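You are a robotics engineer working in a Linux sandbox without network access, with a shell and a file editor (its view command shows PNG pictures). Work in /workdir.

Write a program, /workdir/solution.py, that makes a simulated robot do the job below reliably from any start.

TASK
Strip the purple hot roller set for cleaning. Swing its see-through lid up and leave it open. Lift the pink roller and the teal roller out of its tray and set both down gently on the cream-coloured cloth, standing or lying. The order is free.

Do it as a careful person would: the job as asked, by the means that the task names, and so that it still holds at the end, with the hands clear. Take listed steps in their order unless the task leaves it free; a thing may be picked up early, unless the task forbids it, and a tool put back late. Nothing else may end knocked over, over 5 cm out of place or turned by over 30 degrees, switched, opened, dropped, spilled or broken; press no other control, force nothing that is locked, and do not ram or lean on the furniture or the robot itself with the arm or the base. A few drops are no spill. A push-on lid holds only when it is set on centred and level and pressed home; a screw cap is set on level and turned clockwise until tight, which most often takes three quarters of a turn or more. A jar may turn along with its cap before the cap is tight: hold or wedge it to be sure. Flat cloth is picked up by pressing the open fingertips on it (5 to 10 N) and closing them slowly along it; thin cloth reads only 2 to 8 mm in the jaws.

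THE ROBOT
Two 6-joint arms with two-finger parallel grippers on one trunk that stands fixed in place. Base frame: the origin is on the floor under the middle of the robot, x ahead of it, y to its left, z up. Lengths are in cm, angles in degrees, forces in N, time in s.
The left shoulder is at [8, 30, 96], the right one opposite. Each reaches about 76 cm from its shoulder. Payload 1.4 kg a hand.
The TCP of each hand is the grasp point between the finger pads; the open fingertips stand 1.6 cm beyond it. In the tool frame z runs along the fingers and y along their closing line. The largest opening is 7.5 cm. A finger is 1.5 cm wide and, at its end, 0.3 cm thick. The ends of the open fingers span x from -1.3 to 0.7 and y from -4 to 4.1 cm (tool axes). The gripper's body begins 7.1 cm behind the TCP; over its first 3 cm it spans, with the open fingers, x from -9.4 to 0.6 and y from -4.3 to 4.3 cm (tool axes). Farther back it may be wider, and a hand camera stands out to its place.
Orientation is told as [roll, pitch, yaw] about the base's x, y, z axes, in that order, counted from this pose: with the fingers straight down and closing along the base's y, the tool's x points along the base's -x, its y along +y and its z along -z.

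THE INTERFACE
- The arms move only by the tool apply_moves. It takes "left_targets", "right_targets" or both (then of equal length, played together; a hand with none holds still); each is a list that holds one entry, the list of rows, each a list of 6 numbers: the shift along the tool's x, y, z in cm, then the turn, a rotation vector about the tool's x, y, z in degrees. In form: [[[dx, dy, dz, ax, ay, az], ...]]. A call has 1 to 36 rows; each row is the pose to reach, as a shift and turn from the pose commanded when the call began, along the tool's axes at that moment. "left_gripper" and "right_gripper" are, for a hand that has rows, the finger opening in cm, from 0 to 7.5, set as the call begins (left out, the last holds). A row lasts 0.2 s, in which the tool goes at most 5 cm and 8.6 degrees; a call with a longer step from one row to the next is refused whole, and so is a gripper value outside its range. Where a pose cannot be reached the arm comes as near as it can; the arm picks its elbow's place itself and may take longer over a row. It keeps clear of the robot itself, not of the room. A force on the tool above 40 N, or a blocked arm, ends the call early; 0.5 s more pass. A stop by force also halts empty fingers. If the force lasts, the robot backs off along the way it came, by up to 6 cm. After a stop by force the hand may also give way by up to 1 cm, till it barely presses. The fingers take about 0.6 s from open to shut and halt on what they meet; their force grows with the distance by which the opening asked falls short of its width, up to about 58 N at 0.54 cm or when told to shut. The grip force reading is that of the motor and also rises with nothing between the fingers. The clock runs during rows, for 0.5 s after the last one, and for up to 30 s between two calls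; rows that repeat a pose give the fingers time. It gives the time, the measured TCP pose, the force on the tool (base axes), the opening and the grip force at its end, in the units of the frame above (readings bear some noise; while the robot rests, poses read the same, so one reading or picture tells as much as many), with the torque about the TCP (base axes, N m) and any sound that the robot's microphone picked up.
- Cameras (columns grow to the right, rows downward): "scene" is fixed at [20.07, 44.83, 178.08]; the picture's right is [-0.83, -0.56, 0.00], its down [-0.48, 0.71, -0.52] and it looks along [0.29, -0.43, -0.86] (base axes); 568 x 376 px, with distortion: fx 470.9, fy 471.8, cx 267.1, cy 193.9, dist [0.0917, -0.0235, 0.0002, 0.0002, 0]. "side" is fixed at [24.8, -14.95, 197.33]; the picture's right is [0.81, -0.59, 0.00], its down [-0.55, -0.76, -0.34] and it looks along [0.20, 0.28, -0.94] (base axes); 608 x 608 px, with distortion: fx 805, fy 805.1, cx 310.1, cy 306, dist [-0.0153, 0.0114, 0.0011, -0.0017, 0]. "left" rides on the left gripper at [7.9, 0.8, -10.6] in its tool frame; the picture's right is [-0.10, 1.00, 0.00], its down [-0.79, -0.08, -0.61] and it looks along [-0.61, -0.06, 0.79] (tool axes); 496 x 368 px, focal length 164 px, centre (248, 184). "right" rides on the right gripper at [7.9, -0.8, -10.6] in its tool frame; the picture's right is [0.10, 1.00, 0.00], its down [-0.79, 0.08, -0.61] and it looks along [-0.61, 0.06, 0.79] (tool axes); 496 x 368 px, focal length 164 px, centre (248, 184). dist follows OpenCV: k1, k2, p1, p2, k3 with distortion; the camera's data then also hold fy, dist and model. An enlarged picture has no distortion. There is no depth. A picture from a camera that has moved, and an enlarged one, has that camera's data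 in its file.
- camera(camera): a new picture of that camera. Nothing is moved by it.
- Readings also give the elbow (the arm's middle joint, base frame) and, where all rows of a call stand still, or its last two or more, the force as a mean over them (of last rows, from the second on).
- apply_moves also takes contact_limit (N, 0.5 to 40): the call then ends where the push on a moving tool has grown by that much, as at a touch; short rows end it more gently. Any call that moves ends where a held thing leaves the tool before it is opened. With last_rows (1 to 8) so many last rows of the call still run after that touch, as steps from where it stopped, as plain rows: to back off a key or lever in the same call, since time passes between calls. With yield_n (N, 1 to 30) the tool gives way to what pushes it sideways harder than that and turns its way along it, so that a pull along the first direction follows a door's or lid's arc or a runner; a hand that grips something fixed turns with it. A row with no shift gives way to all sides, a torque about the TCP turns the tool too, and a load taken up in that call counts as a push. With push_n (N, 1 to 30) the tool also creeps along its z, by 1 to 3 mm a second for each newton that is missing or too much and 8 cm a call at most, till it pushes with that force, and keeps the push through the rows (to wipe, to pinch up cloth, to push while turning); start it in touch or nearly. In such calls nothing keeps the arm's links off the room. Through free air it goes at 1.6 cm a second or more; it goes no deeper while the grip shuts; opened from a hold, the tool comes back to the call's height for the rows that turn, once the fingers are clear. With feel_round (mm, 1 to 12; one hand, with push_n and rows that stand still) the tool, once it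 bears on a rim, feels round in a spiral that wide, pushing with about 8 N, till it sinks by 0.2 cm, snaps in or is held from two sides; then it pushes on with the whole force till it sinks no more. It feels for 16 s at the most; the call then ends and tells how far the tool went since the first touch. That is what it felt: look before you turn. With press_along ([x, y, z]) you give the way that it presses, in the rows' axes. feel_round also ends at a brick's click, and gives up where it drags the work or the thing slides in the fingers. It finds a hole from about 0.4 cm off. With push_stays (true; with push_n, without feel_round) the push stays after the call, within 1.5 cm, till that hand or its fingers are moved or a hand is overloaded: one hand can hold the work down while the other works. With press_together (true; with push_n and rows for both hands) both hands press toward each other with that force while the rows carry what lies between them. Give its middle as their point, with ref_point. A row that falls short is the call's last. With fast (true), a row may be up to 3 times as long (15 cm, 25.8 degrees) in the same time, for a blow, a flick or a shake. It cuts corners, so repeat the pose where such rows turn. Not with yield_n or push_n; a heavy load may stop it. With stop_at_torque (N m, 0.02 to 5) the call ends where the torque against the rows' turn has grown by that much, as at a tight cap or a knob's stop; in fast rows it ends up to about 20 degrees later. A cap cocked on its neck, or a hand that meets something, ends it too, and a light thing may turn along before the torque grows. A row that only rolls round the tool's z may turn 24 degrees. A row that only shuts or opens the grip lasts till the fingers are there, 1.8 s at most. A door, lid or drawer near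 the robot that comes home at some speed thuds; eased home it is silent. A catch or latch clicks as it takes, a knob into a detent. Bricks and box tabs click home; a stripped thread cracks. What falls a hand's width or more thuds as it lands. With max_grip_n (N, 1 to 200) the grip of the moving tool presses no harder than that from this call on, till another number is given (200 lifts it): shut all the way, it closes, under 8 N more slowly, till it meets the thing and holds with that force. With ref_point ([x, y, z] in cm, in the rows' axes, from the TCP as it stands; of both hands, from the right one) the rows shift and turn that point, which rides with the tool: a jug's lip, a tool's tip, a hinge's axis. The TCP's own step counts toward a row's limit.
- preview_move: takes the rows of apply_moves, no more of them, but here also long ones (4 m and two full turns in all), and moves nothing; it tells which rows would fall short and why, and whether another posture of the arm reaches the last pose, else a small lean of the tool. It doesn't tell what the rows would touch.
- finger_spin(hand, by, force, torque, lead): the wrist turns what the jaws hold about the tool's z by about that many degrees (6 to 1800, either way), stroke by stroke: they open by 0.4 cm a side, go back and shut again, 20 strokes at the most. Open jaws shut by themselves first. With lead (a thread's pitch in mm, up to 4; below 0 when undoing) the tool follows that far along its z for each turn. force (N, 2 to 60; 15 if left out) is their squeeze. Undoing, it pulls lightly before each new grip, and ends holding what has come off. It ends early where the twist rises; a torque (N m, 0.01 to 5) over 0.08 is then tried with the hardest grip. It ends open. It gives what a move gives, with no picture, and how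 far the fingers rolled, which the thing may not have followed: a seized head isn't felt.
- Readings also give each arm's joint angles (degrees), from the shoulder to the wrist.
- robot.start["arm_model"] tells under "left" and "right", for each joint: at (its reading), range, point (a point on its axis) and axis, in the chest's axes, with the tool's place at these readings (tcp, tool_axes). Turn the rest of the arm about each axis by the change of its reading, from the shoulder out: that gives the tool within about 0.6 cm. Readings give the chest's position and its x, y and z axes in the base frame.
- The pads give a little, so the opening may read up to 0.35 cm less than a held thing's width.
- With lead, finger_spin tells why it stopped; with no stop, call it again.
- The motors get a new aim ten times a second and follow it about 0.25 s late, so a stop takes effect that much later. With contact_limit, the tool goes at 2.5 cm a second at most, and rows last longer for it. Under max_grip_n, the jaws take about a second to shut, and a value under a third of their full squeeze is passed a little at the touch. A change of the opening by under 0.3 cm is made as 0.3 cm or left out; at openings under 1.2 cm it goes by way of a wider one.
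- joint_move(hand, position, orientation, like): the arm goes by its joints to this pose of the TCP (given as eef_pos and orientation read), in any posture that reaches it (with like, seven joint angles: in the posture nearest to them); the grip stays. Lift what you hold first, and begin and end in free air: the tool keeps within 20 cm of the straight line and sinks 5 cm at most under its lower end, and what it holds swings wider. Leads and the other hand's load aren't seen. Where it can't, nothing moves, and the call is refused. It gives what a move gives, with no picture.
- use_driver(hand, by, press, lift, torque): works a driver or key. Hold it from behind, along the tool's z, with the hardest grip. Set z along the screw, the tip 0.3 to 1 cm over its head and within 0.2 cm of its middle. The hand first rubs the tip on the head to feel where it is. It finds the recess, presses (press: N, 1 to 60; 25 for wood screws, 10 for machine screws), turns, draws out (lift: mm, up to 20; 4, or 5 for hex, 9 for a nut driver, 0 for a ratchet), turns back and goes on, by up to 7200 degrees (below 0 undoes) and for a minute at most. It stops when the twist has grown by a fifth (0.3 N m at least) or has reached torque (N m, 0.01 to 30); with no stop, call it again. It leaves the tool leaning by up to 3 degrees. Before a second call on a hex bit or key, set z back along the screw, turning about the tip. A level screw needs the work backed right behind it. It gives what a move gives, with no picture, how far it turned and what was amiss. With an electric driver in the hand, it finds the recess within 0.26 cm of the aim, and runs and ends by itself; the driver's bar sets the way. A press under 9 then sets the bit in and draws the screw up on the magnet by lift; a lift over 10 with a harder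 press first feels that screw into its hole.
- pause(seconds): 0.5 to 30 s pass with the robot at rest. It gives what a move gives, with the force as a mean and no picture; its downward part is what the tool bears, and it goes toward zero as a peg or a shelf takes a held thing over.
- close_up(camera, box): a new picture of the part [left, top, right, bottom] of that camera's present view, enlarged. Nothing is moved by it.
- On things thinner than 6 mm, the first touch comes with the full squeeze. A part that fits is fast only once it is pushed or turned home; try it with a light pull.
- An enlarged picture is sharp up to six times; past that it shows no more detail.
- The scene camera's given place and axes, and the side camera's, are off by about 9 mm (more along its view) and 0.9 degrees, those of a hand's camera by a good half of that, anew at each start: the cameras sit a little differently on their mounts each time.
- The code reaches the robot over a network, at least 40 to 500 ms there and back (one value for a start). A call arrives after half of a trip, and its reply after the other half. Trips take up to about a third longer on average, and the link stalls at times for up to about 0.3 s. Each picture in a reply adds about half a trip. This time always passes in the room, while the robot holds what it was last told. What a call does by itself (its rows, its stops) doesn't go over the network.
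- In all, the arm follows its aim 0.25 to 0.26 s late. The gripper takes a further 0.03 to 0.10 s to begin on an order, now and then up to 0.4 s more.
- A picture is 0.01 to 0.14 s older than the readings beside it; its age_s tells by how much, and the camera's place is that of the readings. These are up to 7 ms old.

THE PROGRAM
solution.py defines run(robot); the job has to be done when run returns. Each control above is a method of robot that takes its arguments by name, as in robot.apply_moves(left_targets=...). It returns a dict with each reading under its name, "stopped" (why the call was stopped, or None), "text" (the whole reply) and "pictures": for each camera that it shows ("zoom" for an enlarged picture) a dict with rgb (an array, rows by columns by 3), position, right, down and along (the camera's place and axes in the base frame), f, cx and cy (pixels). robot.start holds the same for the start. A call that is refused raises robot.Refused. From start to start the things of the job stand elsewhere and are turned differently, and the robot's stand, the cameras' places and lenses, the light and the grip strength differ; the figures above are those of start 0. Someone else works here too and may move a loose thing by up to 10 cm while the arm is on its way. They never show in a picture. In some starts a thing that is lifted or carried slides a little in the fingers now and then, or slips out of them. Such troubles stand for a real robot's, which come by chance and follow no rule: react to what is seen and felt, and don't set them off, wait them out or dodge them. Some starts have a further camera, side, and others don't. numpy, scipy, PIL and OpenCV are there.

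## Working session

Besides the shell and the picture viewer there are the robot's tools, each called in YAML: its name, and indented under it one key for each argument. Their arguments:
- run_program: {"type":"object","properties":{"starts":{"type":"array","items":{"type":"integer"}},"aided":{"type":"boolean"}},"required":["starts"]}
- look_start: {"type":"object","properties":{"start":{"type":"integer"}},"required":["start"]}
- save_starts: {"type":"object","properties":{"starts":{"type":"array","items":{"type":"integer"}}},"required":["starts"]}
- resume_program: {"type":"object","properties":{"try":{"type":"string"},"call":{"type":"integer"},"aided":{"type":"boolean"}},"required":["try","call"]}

Start 0 reads:
time_s: 0.0
left_eef_pos: [30.61, 30.24, 103.26]
left_orientation: [0.4, -0.2, 0.1]
left_wrist_force: [0.3, 0.4, 0.2]
left_moment: [0.02, -0.04, 0.0]
left_width: 7.51
left_finger_force: 0.0
left_joint angles: [-0.3, 4.8, 0.0, 87.5, 87.5, 90.4, -0.2]
left_elbow: [10.19, 30.0, 122.3]
right_eef_pos: [23.8, -46.29, 103.47]
right_orientation: [-0.5, -0.4, -0.2]
right_wrist_force: [-0.1, 0.2, 0.6]
right_moment: [-0.02, -0.01, -0.01]
right_width: 7.51
right_finger_force: 0.0
right_joint angles: [-36.2, 1.3, 0.0, 90.7, 87.4, 90.2, -36.0]
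right_elbow: [8.11, -31.51, 122.39]
chest position: [-0.0, -0.01, 95.99]
chest axes: [[1.0, 0.0, 0.0], [0.0, 1.0, 0.0], [0.0, 0.0, 1.0]]
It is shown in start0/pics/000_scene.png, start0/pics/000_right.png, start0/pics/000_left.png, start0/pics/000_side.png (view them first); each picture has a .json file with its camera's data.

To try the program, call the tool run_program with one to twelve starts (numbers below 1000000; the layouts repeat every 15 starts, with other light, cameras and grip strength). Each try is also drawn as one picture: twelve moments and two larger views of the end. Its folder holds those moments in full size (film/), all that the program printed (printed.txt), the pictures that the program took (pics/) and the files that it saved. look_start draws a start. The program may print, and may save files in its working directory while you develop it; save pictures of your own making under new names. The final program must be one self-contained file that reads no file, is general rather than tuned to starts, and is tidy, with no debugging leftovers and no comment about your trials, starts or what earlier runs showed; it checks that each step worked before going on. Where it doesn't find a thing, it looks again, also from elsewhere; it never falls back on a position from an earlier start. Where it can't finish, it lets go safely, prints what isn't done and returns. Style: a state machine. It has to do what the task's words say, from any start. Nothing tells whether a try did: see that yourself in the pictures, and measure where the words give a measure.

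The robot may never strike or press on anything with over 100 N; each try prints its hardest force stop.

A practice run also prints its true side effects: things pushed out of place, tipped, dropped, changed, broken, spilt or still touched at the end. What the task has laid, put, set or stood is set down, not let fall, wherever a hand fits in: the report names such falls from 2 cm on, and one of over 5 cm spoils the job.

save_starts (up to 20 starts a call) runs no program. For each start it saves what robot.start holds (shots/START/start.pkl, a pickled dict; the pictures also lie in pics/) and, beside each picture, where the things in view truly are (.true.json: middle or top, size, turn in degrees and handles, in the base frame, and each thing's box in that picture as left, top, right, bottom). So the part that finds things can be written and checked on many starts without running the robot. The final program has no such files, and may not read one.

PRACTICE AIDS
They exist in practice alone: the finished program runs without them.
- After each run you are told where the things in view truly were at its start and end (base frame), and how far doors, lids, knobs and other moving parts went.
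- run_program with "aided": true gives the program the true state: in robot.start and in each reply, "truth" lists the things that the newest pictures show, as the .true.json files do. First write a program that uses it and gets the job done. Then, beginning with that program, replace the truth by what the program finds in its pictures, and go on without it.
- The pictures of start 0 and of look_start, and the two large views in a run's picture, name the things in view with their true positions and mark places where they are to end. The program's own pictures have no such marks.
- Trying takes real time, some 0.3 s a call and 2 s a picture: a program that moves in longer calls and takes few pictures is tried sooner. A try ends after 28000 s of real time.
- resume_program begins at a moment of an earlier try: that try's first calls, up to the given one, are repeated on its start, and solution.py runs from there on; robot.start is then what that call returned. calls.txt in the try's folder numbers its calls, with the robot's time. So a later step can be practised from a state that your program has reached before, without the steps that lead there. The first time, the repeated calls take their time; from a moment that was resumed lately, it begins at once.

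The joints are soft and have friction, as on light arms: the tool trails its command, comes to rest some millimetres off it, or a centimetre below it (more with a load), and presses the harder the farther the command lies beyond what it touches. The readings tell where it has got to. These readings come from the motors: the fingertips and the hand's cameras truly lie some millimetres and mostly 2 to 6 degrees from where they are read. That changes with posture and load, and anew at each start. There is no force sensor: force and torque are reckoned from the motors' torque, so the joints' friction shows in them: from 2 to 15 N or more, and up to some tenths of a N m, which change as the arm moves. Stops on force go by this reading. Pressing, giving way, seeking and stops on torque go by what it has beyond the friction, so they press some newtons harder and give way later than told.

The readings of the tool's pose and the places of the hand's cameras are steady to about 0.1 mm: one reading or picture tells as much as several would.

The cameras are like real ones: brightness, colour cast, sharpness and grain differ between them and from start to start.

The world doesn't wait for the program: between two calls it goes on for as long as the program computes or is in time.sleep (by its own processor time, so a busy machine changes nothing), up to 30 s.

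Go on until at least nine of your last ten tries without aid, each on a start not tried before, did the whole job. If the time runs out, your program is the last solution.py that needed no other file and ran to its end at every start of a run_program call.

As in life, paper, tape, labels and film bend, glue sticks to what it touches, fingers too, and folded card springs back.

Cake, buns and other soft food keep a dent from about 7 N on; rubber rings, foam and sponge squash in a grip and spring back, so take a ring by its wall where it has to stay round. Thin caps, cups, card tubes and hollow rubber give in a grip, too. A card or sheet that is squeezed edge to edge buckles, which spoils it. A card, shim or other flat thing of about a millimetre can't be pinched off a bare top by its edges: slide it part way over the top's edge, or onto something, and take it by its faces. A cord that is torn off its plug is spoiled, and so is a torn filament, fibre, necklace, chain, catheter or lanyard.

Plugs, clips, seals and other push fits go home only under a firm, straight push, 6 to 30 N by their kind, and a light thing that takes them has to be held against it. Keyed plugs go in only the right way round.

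```bash
cd /workdir; ls -laR . | head -50; cat start0/pics/*.json; nproc; free -g; python3 -V; pip list 2>/dev/null
```

```text
.:
total 16
drwxr-xr-x  4 agent agent 4096 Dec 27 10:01 .
drwxr-xr-x 22 root  root  4096 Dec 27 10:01 ..
drwxr-xr-x  2 agent agent 4096 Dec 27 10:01 pics
drwxr-xr-x  3 agent agent 4096 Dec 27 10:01 start0

./pics:
total 8
drwxr-xr-x 2 agent agent 4096 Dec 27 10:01 .
drwxr-xr-x 4 agent agent 4096 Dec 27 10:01 ..

./start0:
total 12
drwxr-xr-x 3 agent agent 4096 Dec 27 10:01 .
drwxr-xr-x 4 agent agent 4096 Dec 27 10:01 ..
drwxr-xr-x 2 agent agent 4096 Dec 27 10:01 pics

./start0/pics:
total 1424
drwxr-xr-x 2 agent agent   4096 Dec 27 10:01 .
drwxr-xr-x 3 agent agent   4096 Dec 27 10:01 ..
-rw-r--r-- 1 agent agent    196 Jan  1  1970 000_left.json
-rw-r--r-- 1 agent agent 259201 Jan  1  1970 000_left.png
-rw-r--r-- 1 agent agent    197 Jan  1  1970 000_right.json
-rw-r--r-- 1 agent agent 305390 Jan  1  1970 000_right.png
-rw-r--r-- 1 agent agent    271 Jan  1  1970 000_scene.json
-rw-r--r-- 1 agent agent 342241 Jan  1  1970 000_scene.png
-rw-r--r-- 1 agent agent    274 Jan  1  1970 000_side.json
-rw-r--r-- 1 agent agent 519284 Jan  1  1970 000_side.png
{"position": [22.64, 31.03, 113.75], "right": [0.096, 0.9954, 0.0064], "down": [0.7864, -0.0797, 0.6126], "along": [0.6102, -0.0538, -0.7904], "f": 164.0, "cx": 248.0, "cy": 184.0, "age_s": 0.034}{"position": [15.83, -47.05, 113.94], "right": [-0.0935, 0.9956, -0.009], "down": [0.7842, 0.0792, 0.6153], "along": [0.6133, 0.0504, -0.7883], "f": 164.0, "cx": 248.0, "cy": 184.0, "age_s": 0.047}{"position": [20.07, 44.83, 178.08], "right": [-0.8302, -0.5575, 0.0], "down": [-0.4769, 0.7102, -0.518], "along": [0.2887, -0.43, -0.8554], "f": 470.9, "cx": 267.1, "cy": 193.9, "fy": 471.8, "dist": [0.0917, -0.0235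, 0.0002, 0.0002, 0], "model": "radial", "age_s": 0.08}{"position": [24.8, -14.95, 197.33], "right": [0.8073, -0.5902, 0.0], "down": [-0.5544, -0.7583, -0.343], "along": [0.2024, 0.2769, -0.9393], "f": 805.0, "cx": 310.1, "cy": 306.0, "fy": 805.1, "dist": [-0.0153, 0.0114, 0.0011, -0.0017, 0], "model": "radial", "age_s": 0.036}2
               total        used        free      shared  buff/cache   available
Mem:               3           0           3           0           0           3
Swap:              0           0           0
Python 3.13.15
```

View /workdir/start0/pics/000_scene.png

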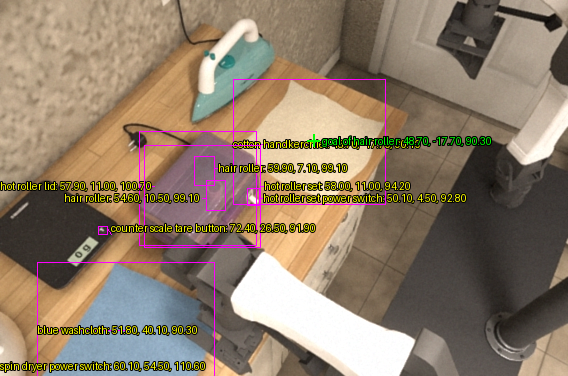

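View /workdir/start0/pics/000_side.png

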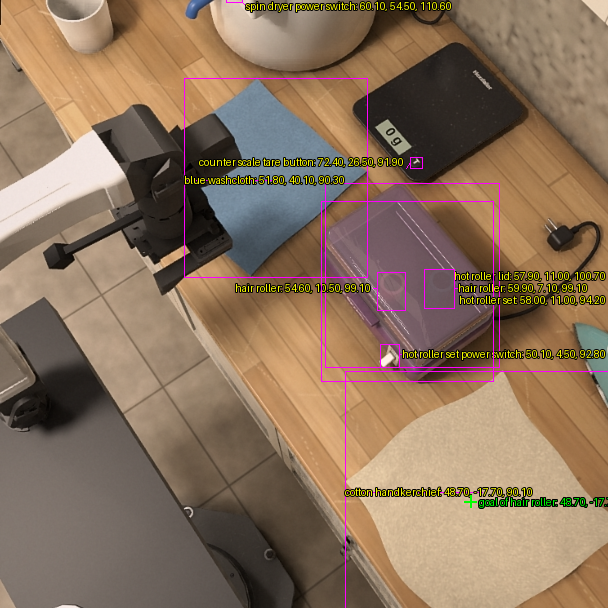

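View /workdir/start0/pics/000_left.png

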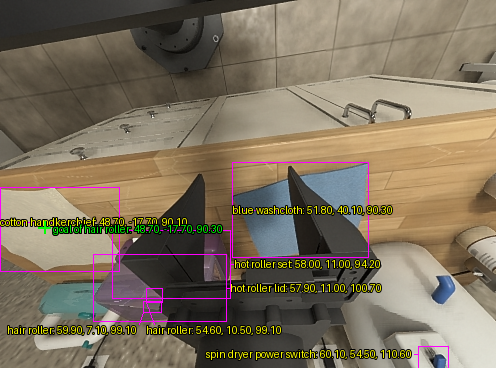

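View /workdir/start0/pics/000_right.png

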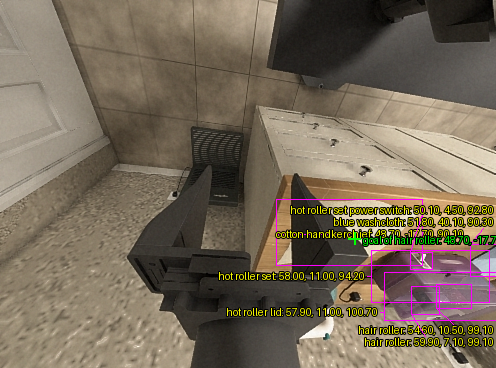

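save_starts:
  starts: [0,1,2,3,4,5,6,7,8,9,10,11,12,13,14,15,16,17,18,19]

```text
shots/0: start.pkl, pics/000_scene.true.json, pics/000_right.true.json, pics/000_left.true.json, pics/000_side.true.json
shots/1: start.pkl, pics/000_scene.true.json, pics/000_right.true.json, pics/000_left.true.json, pics/000_side.true.json
shots/2: start.pkl, pics/000_scene.true.json, pics/000_right.true.json, pics/000_left.true.json, pics/000_side.true.json
shots/3: start.pkl, pics/000_scene.true.json, pics/000_right.true.json, pics/000_left.true.json, pics/000_side.true.json
shots/4: start.pkl, pics/000_scene.true.json, pics/000_right.true.json, pics/000_left.true.json, pics/000_side.true.json
shots/5: start.pkl, pics/000_scene.true.json, pics/000_right.true.json, pics/000_left.true.json, pics/000_side.true.json
shots/6: start.pkl, pics/000_scene.true.json, pics/000_right.true.json, pics/000_left.true.json, pics/000_side.true.json
shots/7: start.pkl, pics/000_scene.true.json, pics/000_right.true.json, pics/000_left.true.json, pics/000_side.true.json
shots/8: start.pkl, pics/000_scene.true.json, pics/000_right.true.json, pics/000_left.true.json, pics/000_side.true.json
shots/9: start.pkl, pics/000_scene.true.json, pics/000_right.true.json, pics/000_left.true.json, pics/000_side.true.json
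shots/10: start.pkl, pics/000_scene.true.json, pics/000_right.true.json, pics/000_left.true.json, pics/000_side.true.json
shots/11: start.pkl, pics/000_scene.true.json, pics/000_right.true.json, pics/000_left.true.json, pics/000_side.true.json
shots/12: start.pkl, pics/000_scene.true.json, pics/000_right.true.json, pics/000_left.true.json, pics/000_side.true.json
shots/13: start.pkl, pics/000_scene.true.json, pics/000_right.true.json, pics/000_left.true.json, pics/000_side.true.json
shots/14: start.pkl, pics/000_scene.true.json, pics/000_right.true.json, pics/000_left.true.json, pics/000_side.true.json
shots/15: start.pkl, pics/000_scene.true.json, pics/000_right.true.json, pics/000_left.true.json, pics/000_side.true.json
shots/16: start.pkl, pics/000_scene.true.json, pics/000_right.true.json, pics/000_left.true.json, pics/000_side.true.json
shots/17: start.pkl, pics/000_scene.true.json, pics/000_right.true.json, pics/000_left.true.json, pics/000_side.true.json
shots/18: start.pkl, pics/000_scene.true.json, pics/000_right.true.json, pics/000_left.true.json, pics/000_side.true.json
shots/19: start.pkl, pics/000_scene.true.json, pics/000_right.true.json, pics/000_left.true.json, pics/000_side.true.json
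```

```bash
cd /workdir; ls -R shots/0 shots/1; cat shots/0/pics/000_scene.true.json; echo; python3 -c "
import pickle,numpy as np
d=pickle.load(open('shots/0/start.pkl','rb'))
for k,v in d.items():
    if k=='pictures':
        for c,p in v.items(): print(c,{a:(b.shape if hasattr(b,'shape') and a=='rgb' else b) for a,b in p.items()})
    else: print(k,repr(v))
import scipy,cv2,PIL; print(scipy.__version__,cv2.__version__,PIL.__version__,np.__version__)
"
```

```text
shots/0:
pics
start.pkl

shots/0/pics:
000_left.json
000_left.png
000_left.true.json
000_right.json
000_right.png
000_right.true.json
000_scene.json
000_scene.png
000_scene.true.json
000_side.json
000_side.png
000_side.true.json

shots/1:
pics
start.pkl

shots/1/pics:
000_left.json
000_left.png
000_left.true.json
000_right.json
000_right.png
000_right.true.json
000_scene.json
000_scene.png
000_scene.true.json
000_side.json
000_side.png
000_side.true.json
{"time_s": 0.0, "things": [{"name": "hot roller lid", "centre": [57.9, 11.0, 100.7], "handles": [[50.4, 11.0, 96.9]], "moves": "turns", "axis": [0.0, 1.0, 0.0], "pivot": [64.7, 11.0, 96.2], "now": -0.0, "shut_open": [0.0, 95.0], "box": [139, 131, 256, 245]}, {"name": "hair roller", "centre": [54.6, 10.5, 99.1], "size": [3.2, 3.0, 6.0], "yaw": -91.0, "tilt": 0, "foot_top_z": [96.1, 102.1], "box": [206, 180, 225, 210]}, {"name": "cotton handkerchief", "centre": [48.7, -17.7, 90.1], "corners": [[36.2, -5.0, 90.1], [36.4, -31.0, 90.5], [62.9, -31.5, 90.1], [62.7, -5.5, 90.2]], "top_z": 90.5, "own_corners": [[62.9, -31.5, 90.1], [62.7, -5.5, 90.2], [36.2, -5.0, 90.1], [36.4, -31.0, 90.5]], "lies_open": 1.0, "box": [232, 79, 385, 204]}, {"name": "hair roller", "centre": [59.9, 7.1, 99.1], "size": [3.2, 3.0, 6.0], "yaw": 47.0, "tilt": 0, "foot_top_z": [96.1, 102.1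], "box": [194, 156, 214, 186]}, {"name": "blue washcloth", "centre": [51.8, 40.1, 90.3], "corners": [[38.2, 49.8, 90.3], [42.4, 26.2, 90.4], [66.2, 30.2, 90.3], [62.1, 53.7, 90.3]], "top_z": 90.4, "own_corners": [[66.2, 30.2, 90.3], [62.1, 53.7, 90.3], [38.2, 49.8, 90.3], [42.4, 26.2, 90.4]], "lies_open": 1.0, "box": [37, 262, 214, 395]}, {"name": "hot roller set power switch", "centre": [50.1, 4.5, 92.8], "handles": [[49.6, 4.5, 92.6]], "moves": "turns", "axis": [0.0, 1.0, 0.0], "pivot": [51.0, 4.5, 93.2], "now": -24.0, "shut_open": [-24.0, 24.0], "box": [247, 188, 259, 205]}, {"name": "hot roller set", "centre": [58.0, 11.0, 94.2], "size": [22.0, 14.0, 8.5], "yaw": -90.0, "tilt": 0, "foot_top_z": [90.0, 98.5], "box": [144, 145, 260, 247]}, {"name": "spin dryer power switch", "centre": [60.1, 54.5, 110.6], "handles": [[59.6, 54.5, 110.4]], "moves": "turns", "axis": [0.0, 1.0, 0.0], "pivot": [61.0, 54.5, 111.0], "now": -24.0, "shut_open": [-24.0, 24.0], "box": [-38, 354, -12, 378]}, {"name": "counter scale tare button", "centre": [72.4, 26.5, 91.9], "handles": [[72.4, 26.5, 92.1]], "moves": "slides", "axis": [0.0, 0.0, -1.0], "now": -0.0, "shut_open": [0.0, 0.2], "box": [98, 226, 107, 234]}]}
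stopped None
text 'time_s: 0.0\nleft_eef_pos: [30.61, 30.24, 103.26]\nleft_orientation: [0.4, -0.2, 0.1]\nleft_wrist_force: [0.3, 0.4, 0.2]\nleft_moment: [0.02, -0.04, 0.0]\nleft_width: 7.51\nleft_finger_force: 0.0\nleft_joint angles: [-0.3, 4.8, 0.0, 87.5, 87.5, 90.4, -0.2]\nleft_elbow: [10.19, 30.0, 122.3]\nright_eef_pos: [23.8, -46.29, 103.47]\nright_orientation: [-0.5, -0.4, -0.2]\nright_wrist_force: [-0.1, 0.2, 0.6]\nright_moment: [-0.02, -0.01, -0.01]\nright_width: 7.51\nright_finger_force: 0.0\nright_joint angles: [-36.2, 1.3, 0.0, 90.7, 87.4, 90.2, -36.0]\nright_elbow: [8.11, -31.51, 122.39]\nchest position: [-0.0, -0.01, 95.99]\nchest axes: [[1.0, 0.0, 0.0], [0.0, 1.0, 0.0], [0.0, 0.0, 1.0]]'
time_s 0.0
left_eef_pos [30.61, 30.24, 103.26]
left_orientation [0.4, -0.2, 0.1]
left_wrist_force [0.3, 0.4, 0.2]
left_moment [0.02, -0.04, 0.0]
left_width 7.51
left_finger_force 0.0
left_joint angles [-0.3, 4.8, 0.0, 87.5, 87.5, 90.4, -0.2]
left_elbow [10.19, 30.0, 122.3]
right_eef_pos [23.8, -46.29, 103.47]
right_orientation [-0.5, -0.4, -0.2]
right_wrist_force [-0.1, 0.2, 0.6]
right_moment [-0.02, -0.01, -0.01]
right_width 7.51
right_finger_force 0.0
right_joint angles [-36.2, 1.3, 0.0, 90.7, 87.4, 90.2, -36.0]
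right_elbow [8.11, -31.51, 122.39]
chest position [-0.0, -0.01, 95.99]
chest axes [[1.0, 0.0, 0.0], [0.0, 1.0, 0.0], [0.0, 0.0, 1.0]]
scene {'position': array([ 20.07,  44.83, 178.08]), 'right': array([-0.8302, -0.5575,  0.    ]), 'down': array([-0.4769,  0.7102, -0.518 ]), 'along': array([ 0.2887, -0.43  , -0.8554]), 'f': 470.9, 'cx': 267.1, 'cy': 193.9, 'fy': 471.8, 'dist': array([ 0.0917, -0.0235,  0.0002,  0.0002,  0.    ]), 'model': 'radial', 'age_s': 0.08, 'rgb': (376, 568, 3)}
right {'position': array([ 15.83, -47.05, 113.94]), 'right': array([-0.0935,  0.9956, -0.009 ]), 'down': array([0.7842, 0.0792, 0.6153]), 'along': array([ 0.6133,  0.0504, -0.7883]), 'f': 164.0, 'cx': 248.0, 'cy': 184.0, 'age_s': 0.047, 'rgb': (368, 496, 3)}
left {'position': array([ 22.64,  31.03, 113.75]), 'right': array([0.096 , 0.9954, 0.0064]), 'down': array([ 0.7864, -0.0797,  0.6126]), 'along': array([ 0.6102, -0.0538, -0.7904]), 'f': 164.0, 'cx': 248.0, 'cy': 184.0, 'age_s': 0.034, 'rgb': (368, 496, 3)}
side {'position': array([ 24.8 , -14.95, 197.33]), 'right': array([ 0.8073, -0.5902,  0.    ]), 'down': array([-0.5544, -0.7583, -0.343 ]), 'along': array([ 0.2024,  0.2769, -0.9393]), 'f': 805.0, 'cx': 310.1, 'cy': 306.0, 'fy': 805.1, 'dist': array([-0.0153,  0.0114,  0.0011, -0.0017,  0.    ]), 'model': 'radial', 'age_s': 0.036, 'rgb': (608, 608, 3)}
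arm_model {'left': {'at': [-0.28, 4.83, 0.0, 87.5, 87.52, 90.37, -0.19], 'range': [[-148.0, 173.0], [-88.0, 118.0], [0.0, 0.0], [2.0, 175.0], [-88.0, 88.0], [2.0, 178.0], [-118.0, 118.0]], 'point': [[6.0, 30.0, -4.09], [8.0, 30.01, 0.0], [8.0, 30.01, 0.0], [10.22, 30.02, 26.31], [34.95, 30.14, 31.3], [38.92, 30.16, 23.92], [34.98, 30.16, 20.37]], 'axis': [[0.0, 0.0, -1.0], [-0.0048, 1.0, 0.0], [0.0, 0.0, 0.0], [-0.0048, 1.0, 0.0], [-0.0048, 1.0, 0.0], [1.0, 0.0048, 0.0027], [-0.0026, -0.0065, 1.0]], 'slides': [False, False, False, False, False, False, False], 'tcp': [30.61, 30.24, 7.26], 'tool_axes': [[-1.0, -0.0016, -0.0026], [-0.0016, 1.0, 0.0065], [0.0026, 0.0065, -1.0]]}, 'right': {'at': [-36.24, 1.3, 0.0, 90.71, 87.41, 90.17, -36.0], 'range': [[-148.0, 173.0], [-88.0, 118.0], [0.0, 0.0], [2.0, 175.0], [-88.0, 88.0], [2.0, 178.0], [-118.0, 118.0]], 'point': [[6.0, -30.0, -4.09], [7.61, -31.18, 0.0], [7.61, -31.18, 0.0], [8.1, -31.53, 26.39], [28.01, -46.13, 31.53], [31.26, -48.51, 24.17], [28.1, -46.21, 20.6]], 'axis': [[0.0, 0.0, 1.0], [0.5912, 0.8066, 0.0], [0.0, 0.0, 0.0], [0.5912, 0.8066, 0.0], [0.5912, 0.8066, 0.0], [-0.8065, 0.5911, -0.0101], [0.0063, -0.0084, -0.9999]], 'slides': [False, False, False, False, False, False, False], 'tcp': [23.78, -46.3, 7.47], 'tool_axes': [[-1.0, 0.0042, -0.0064], [0.0042, 1.0, -0.0083], [0.0063, -0.0084, -0.9999]]}}
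1.16.1 4.12.0 12.3.0 2.3.5
```

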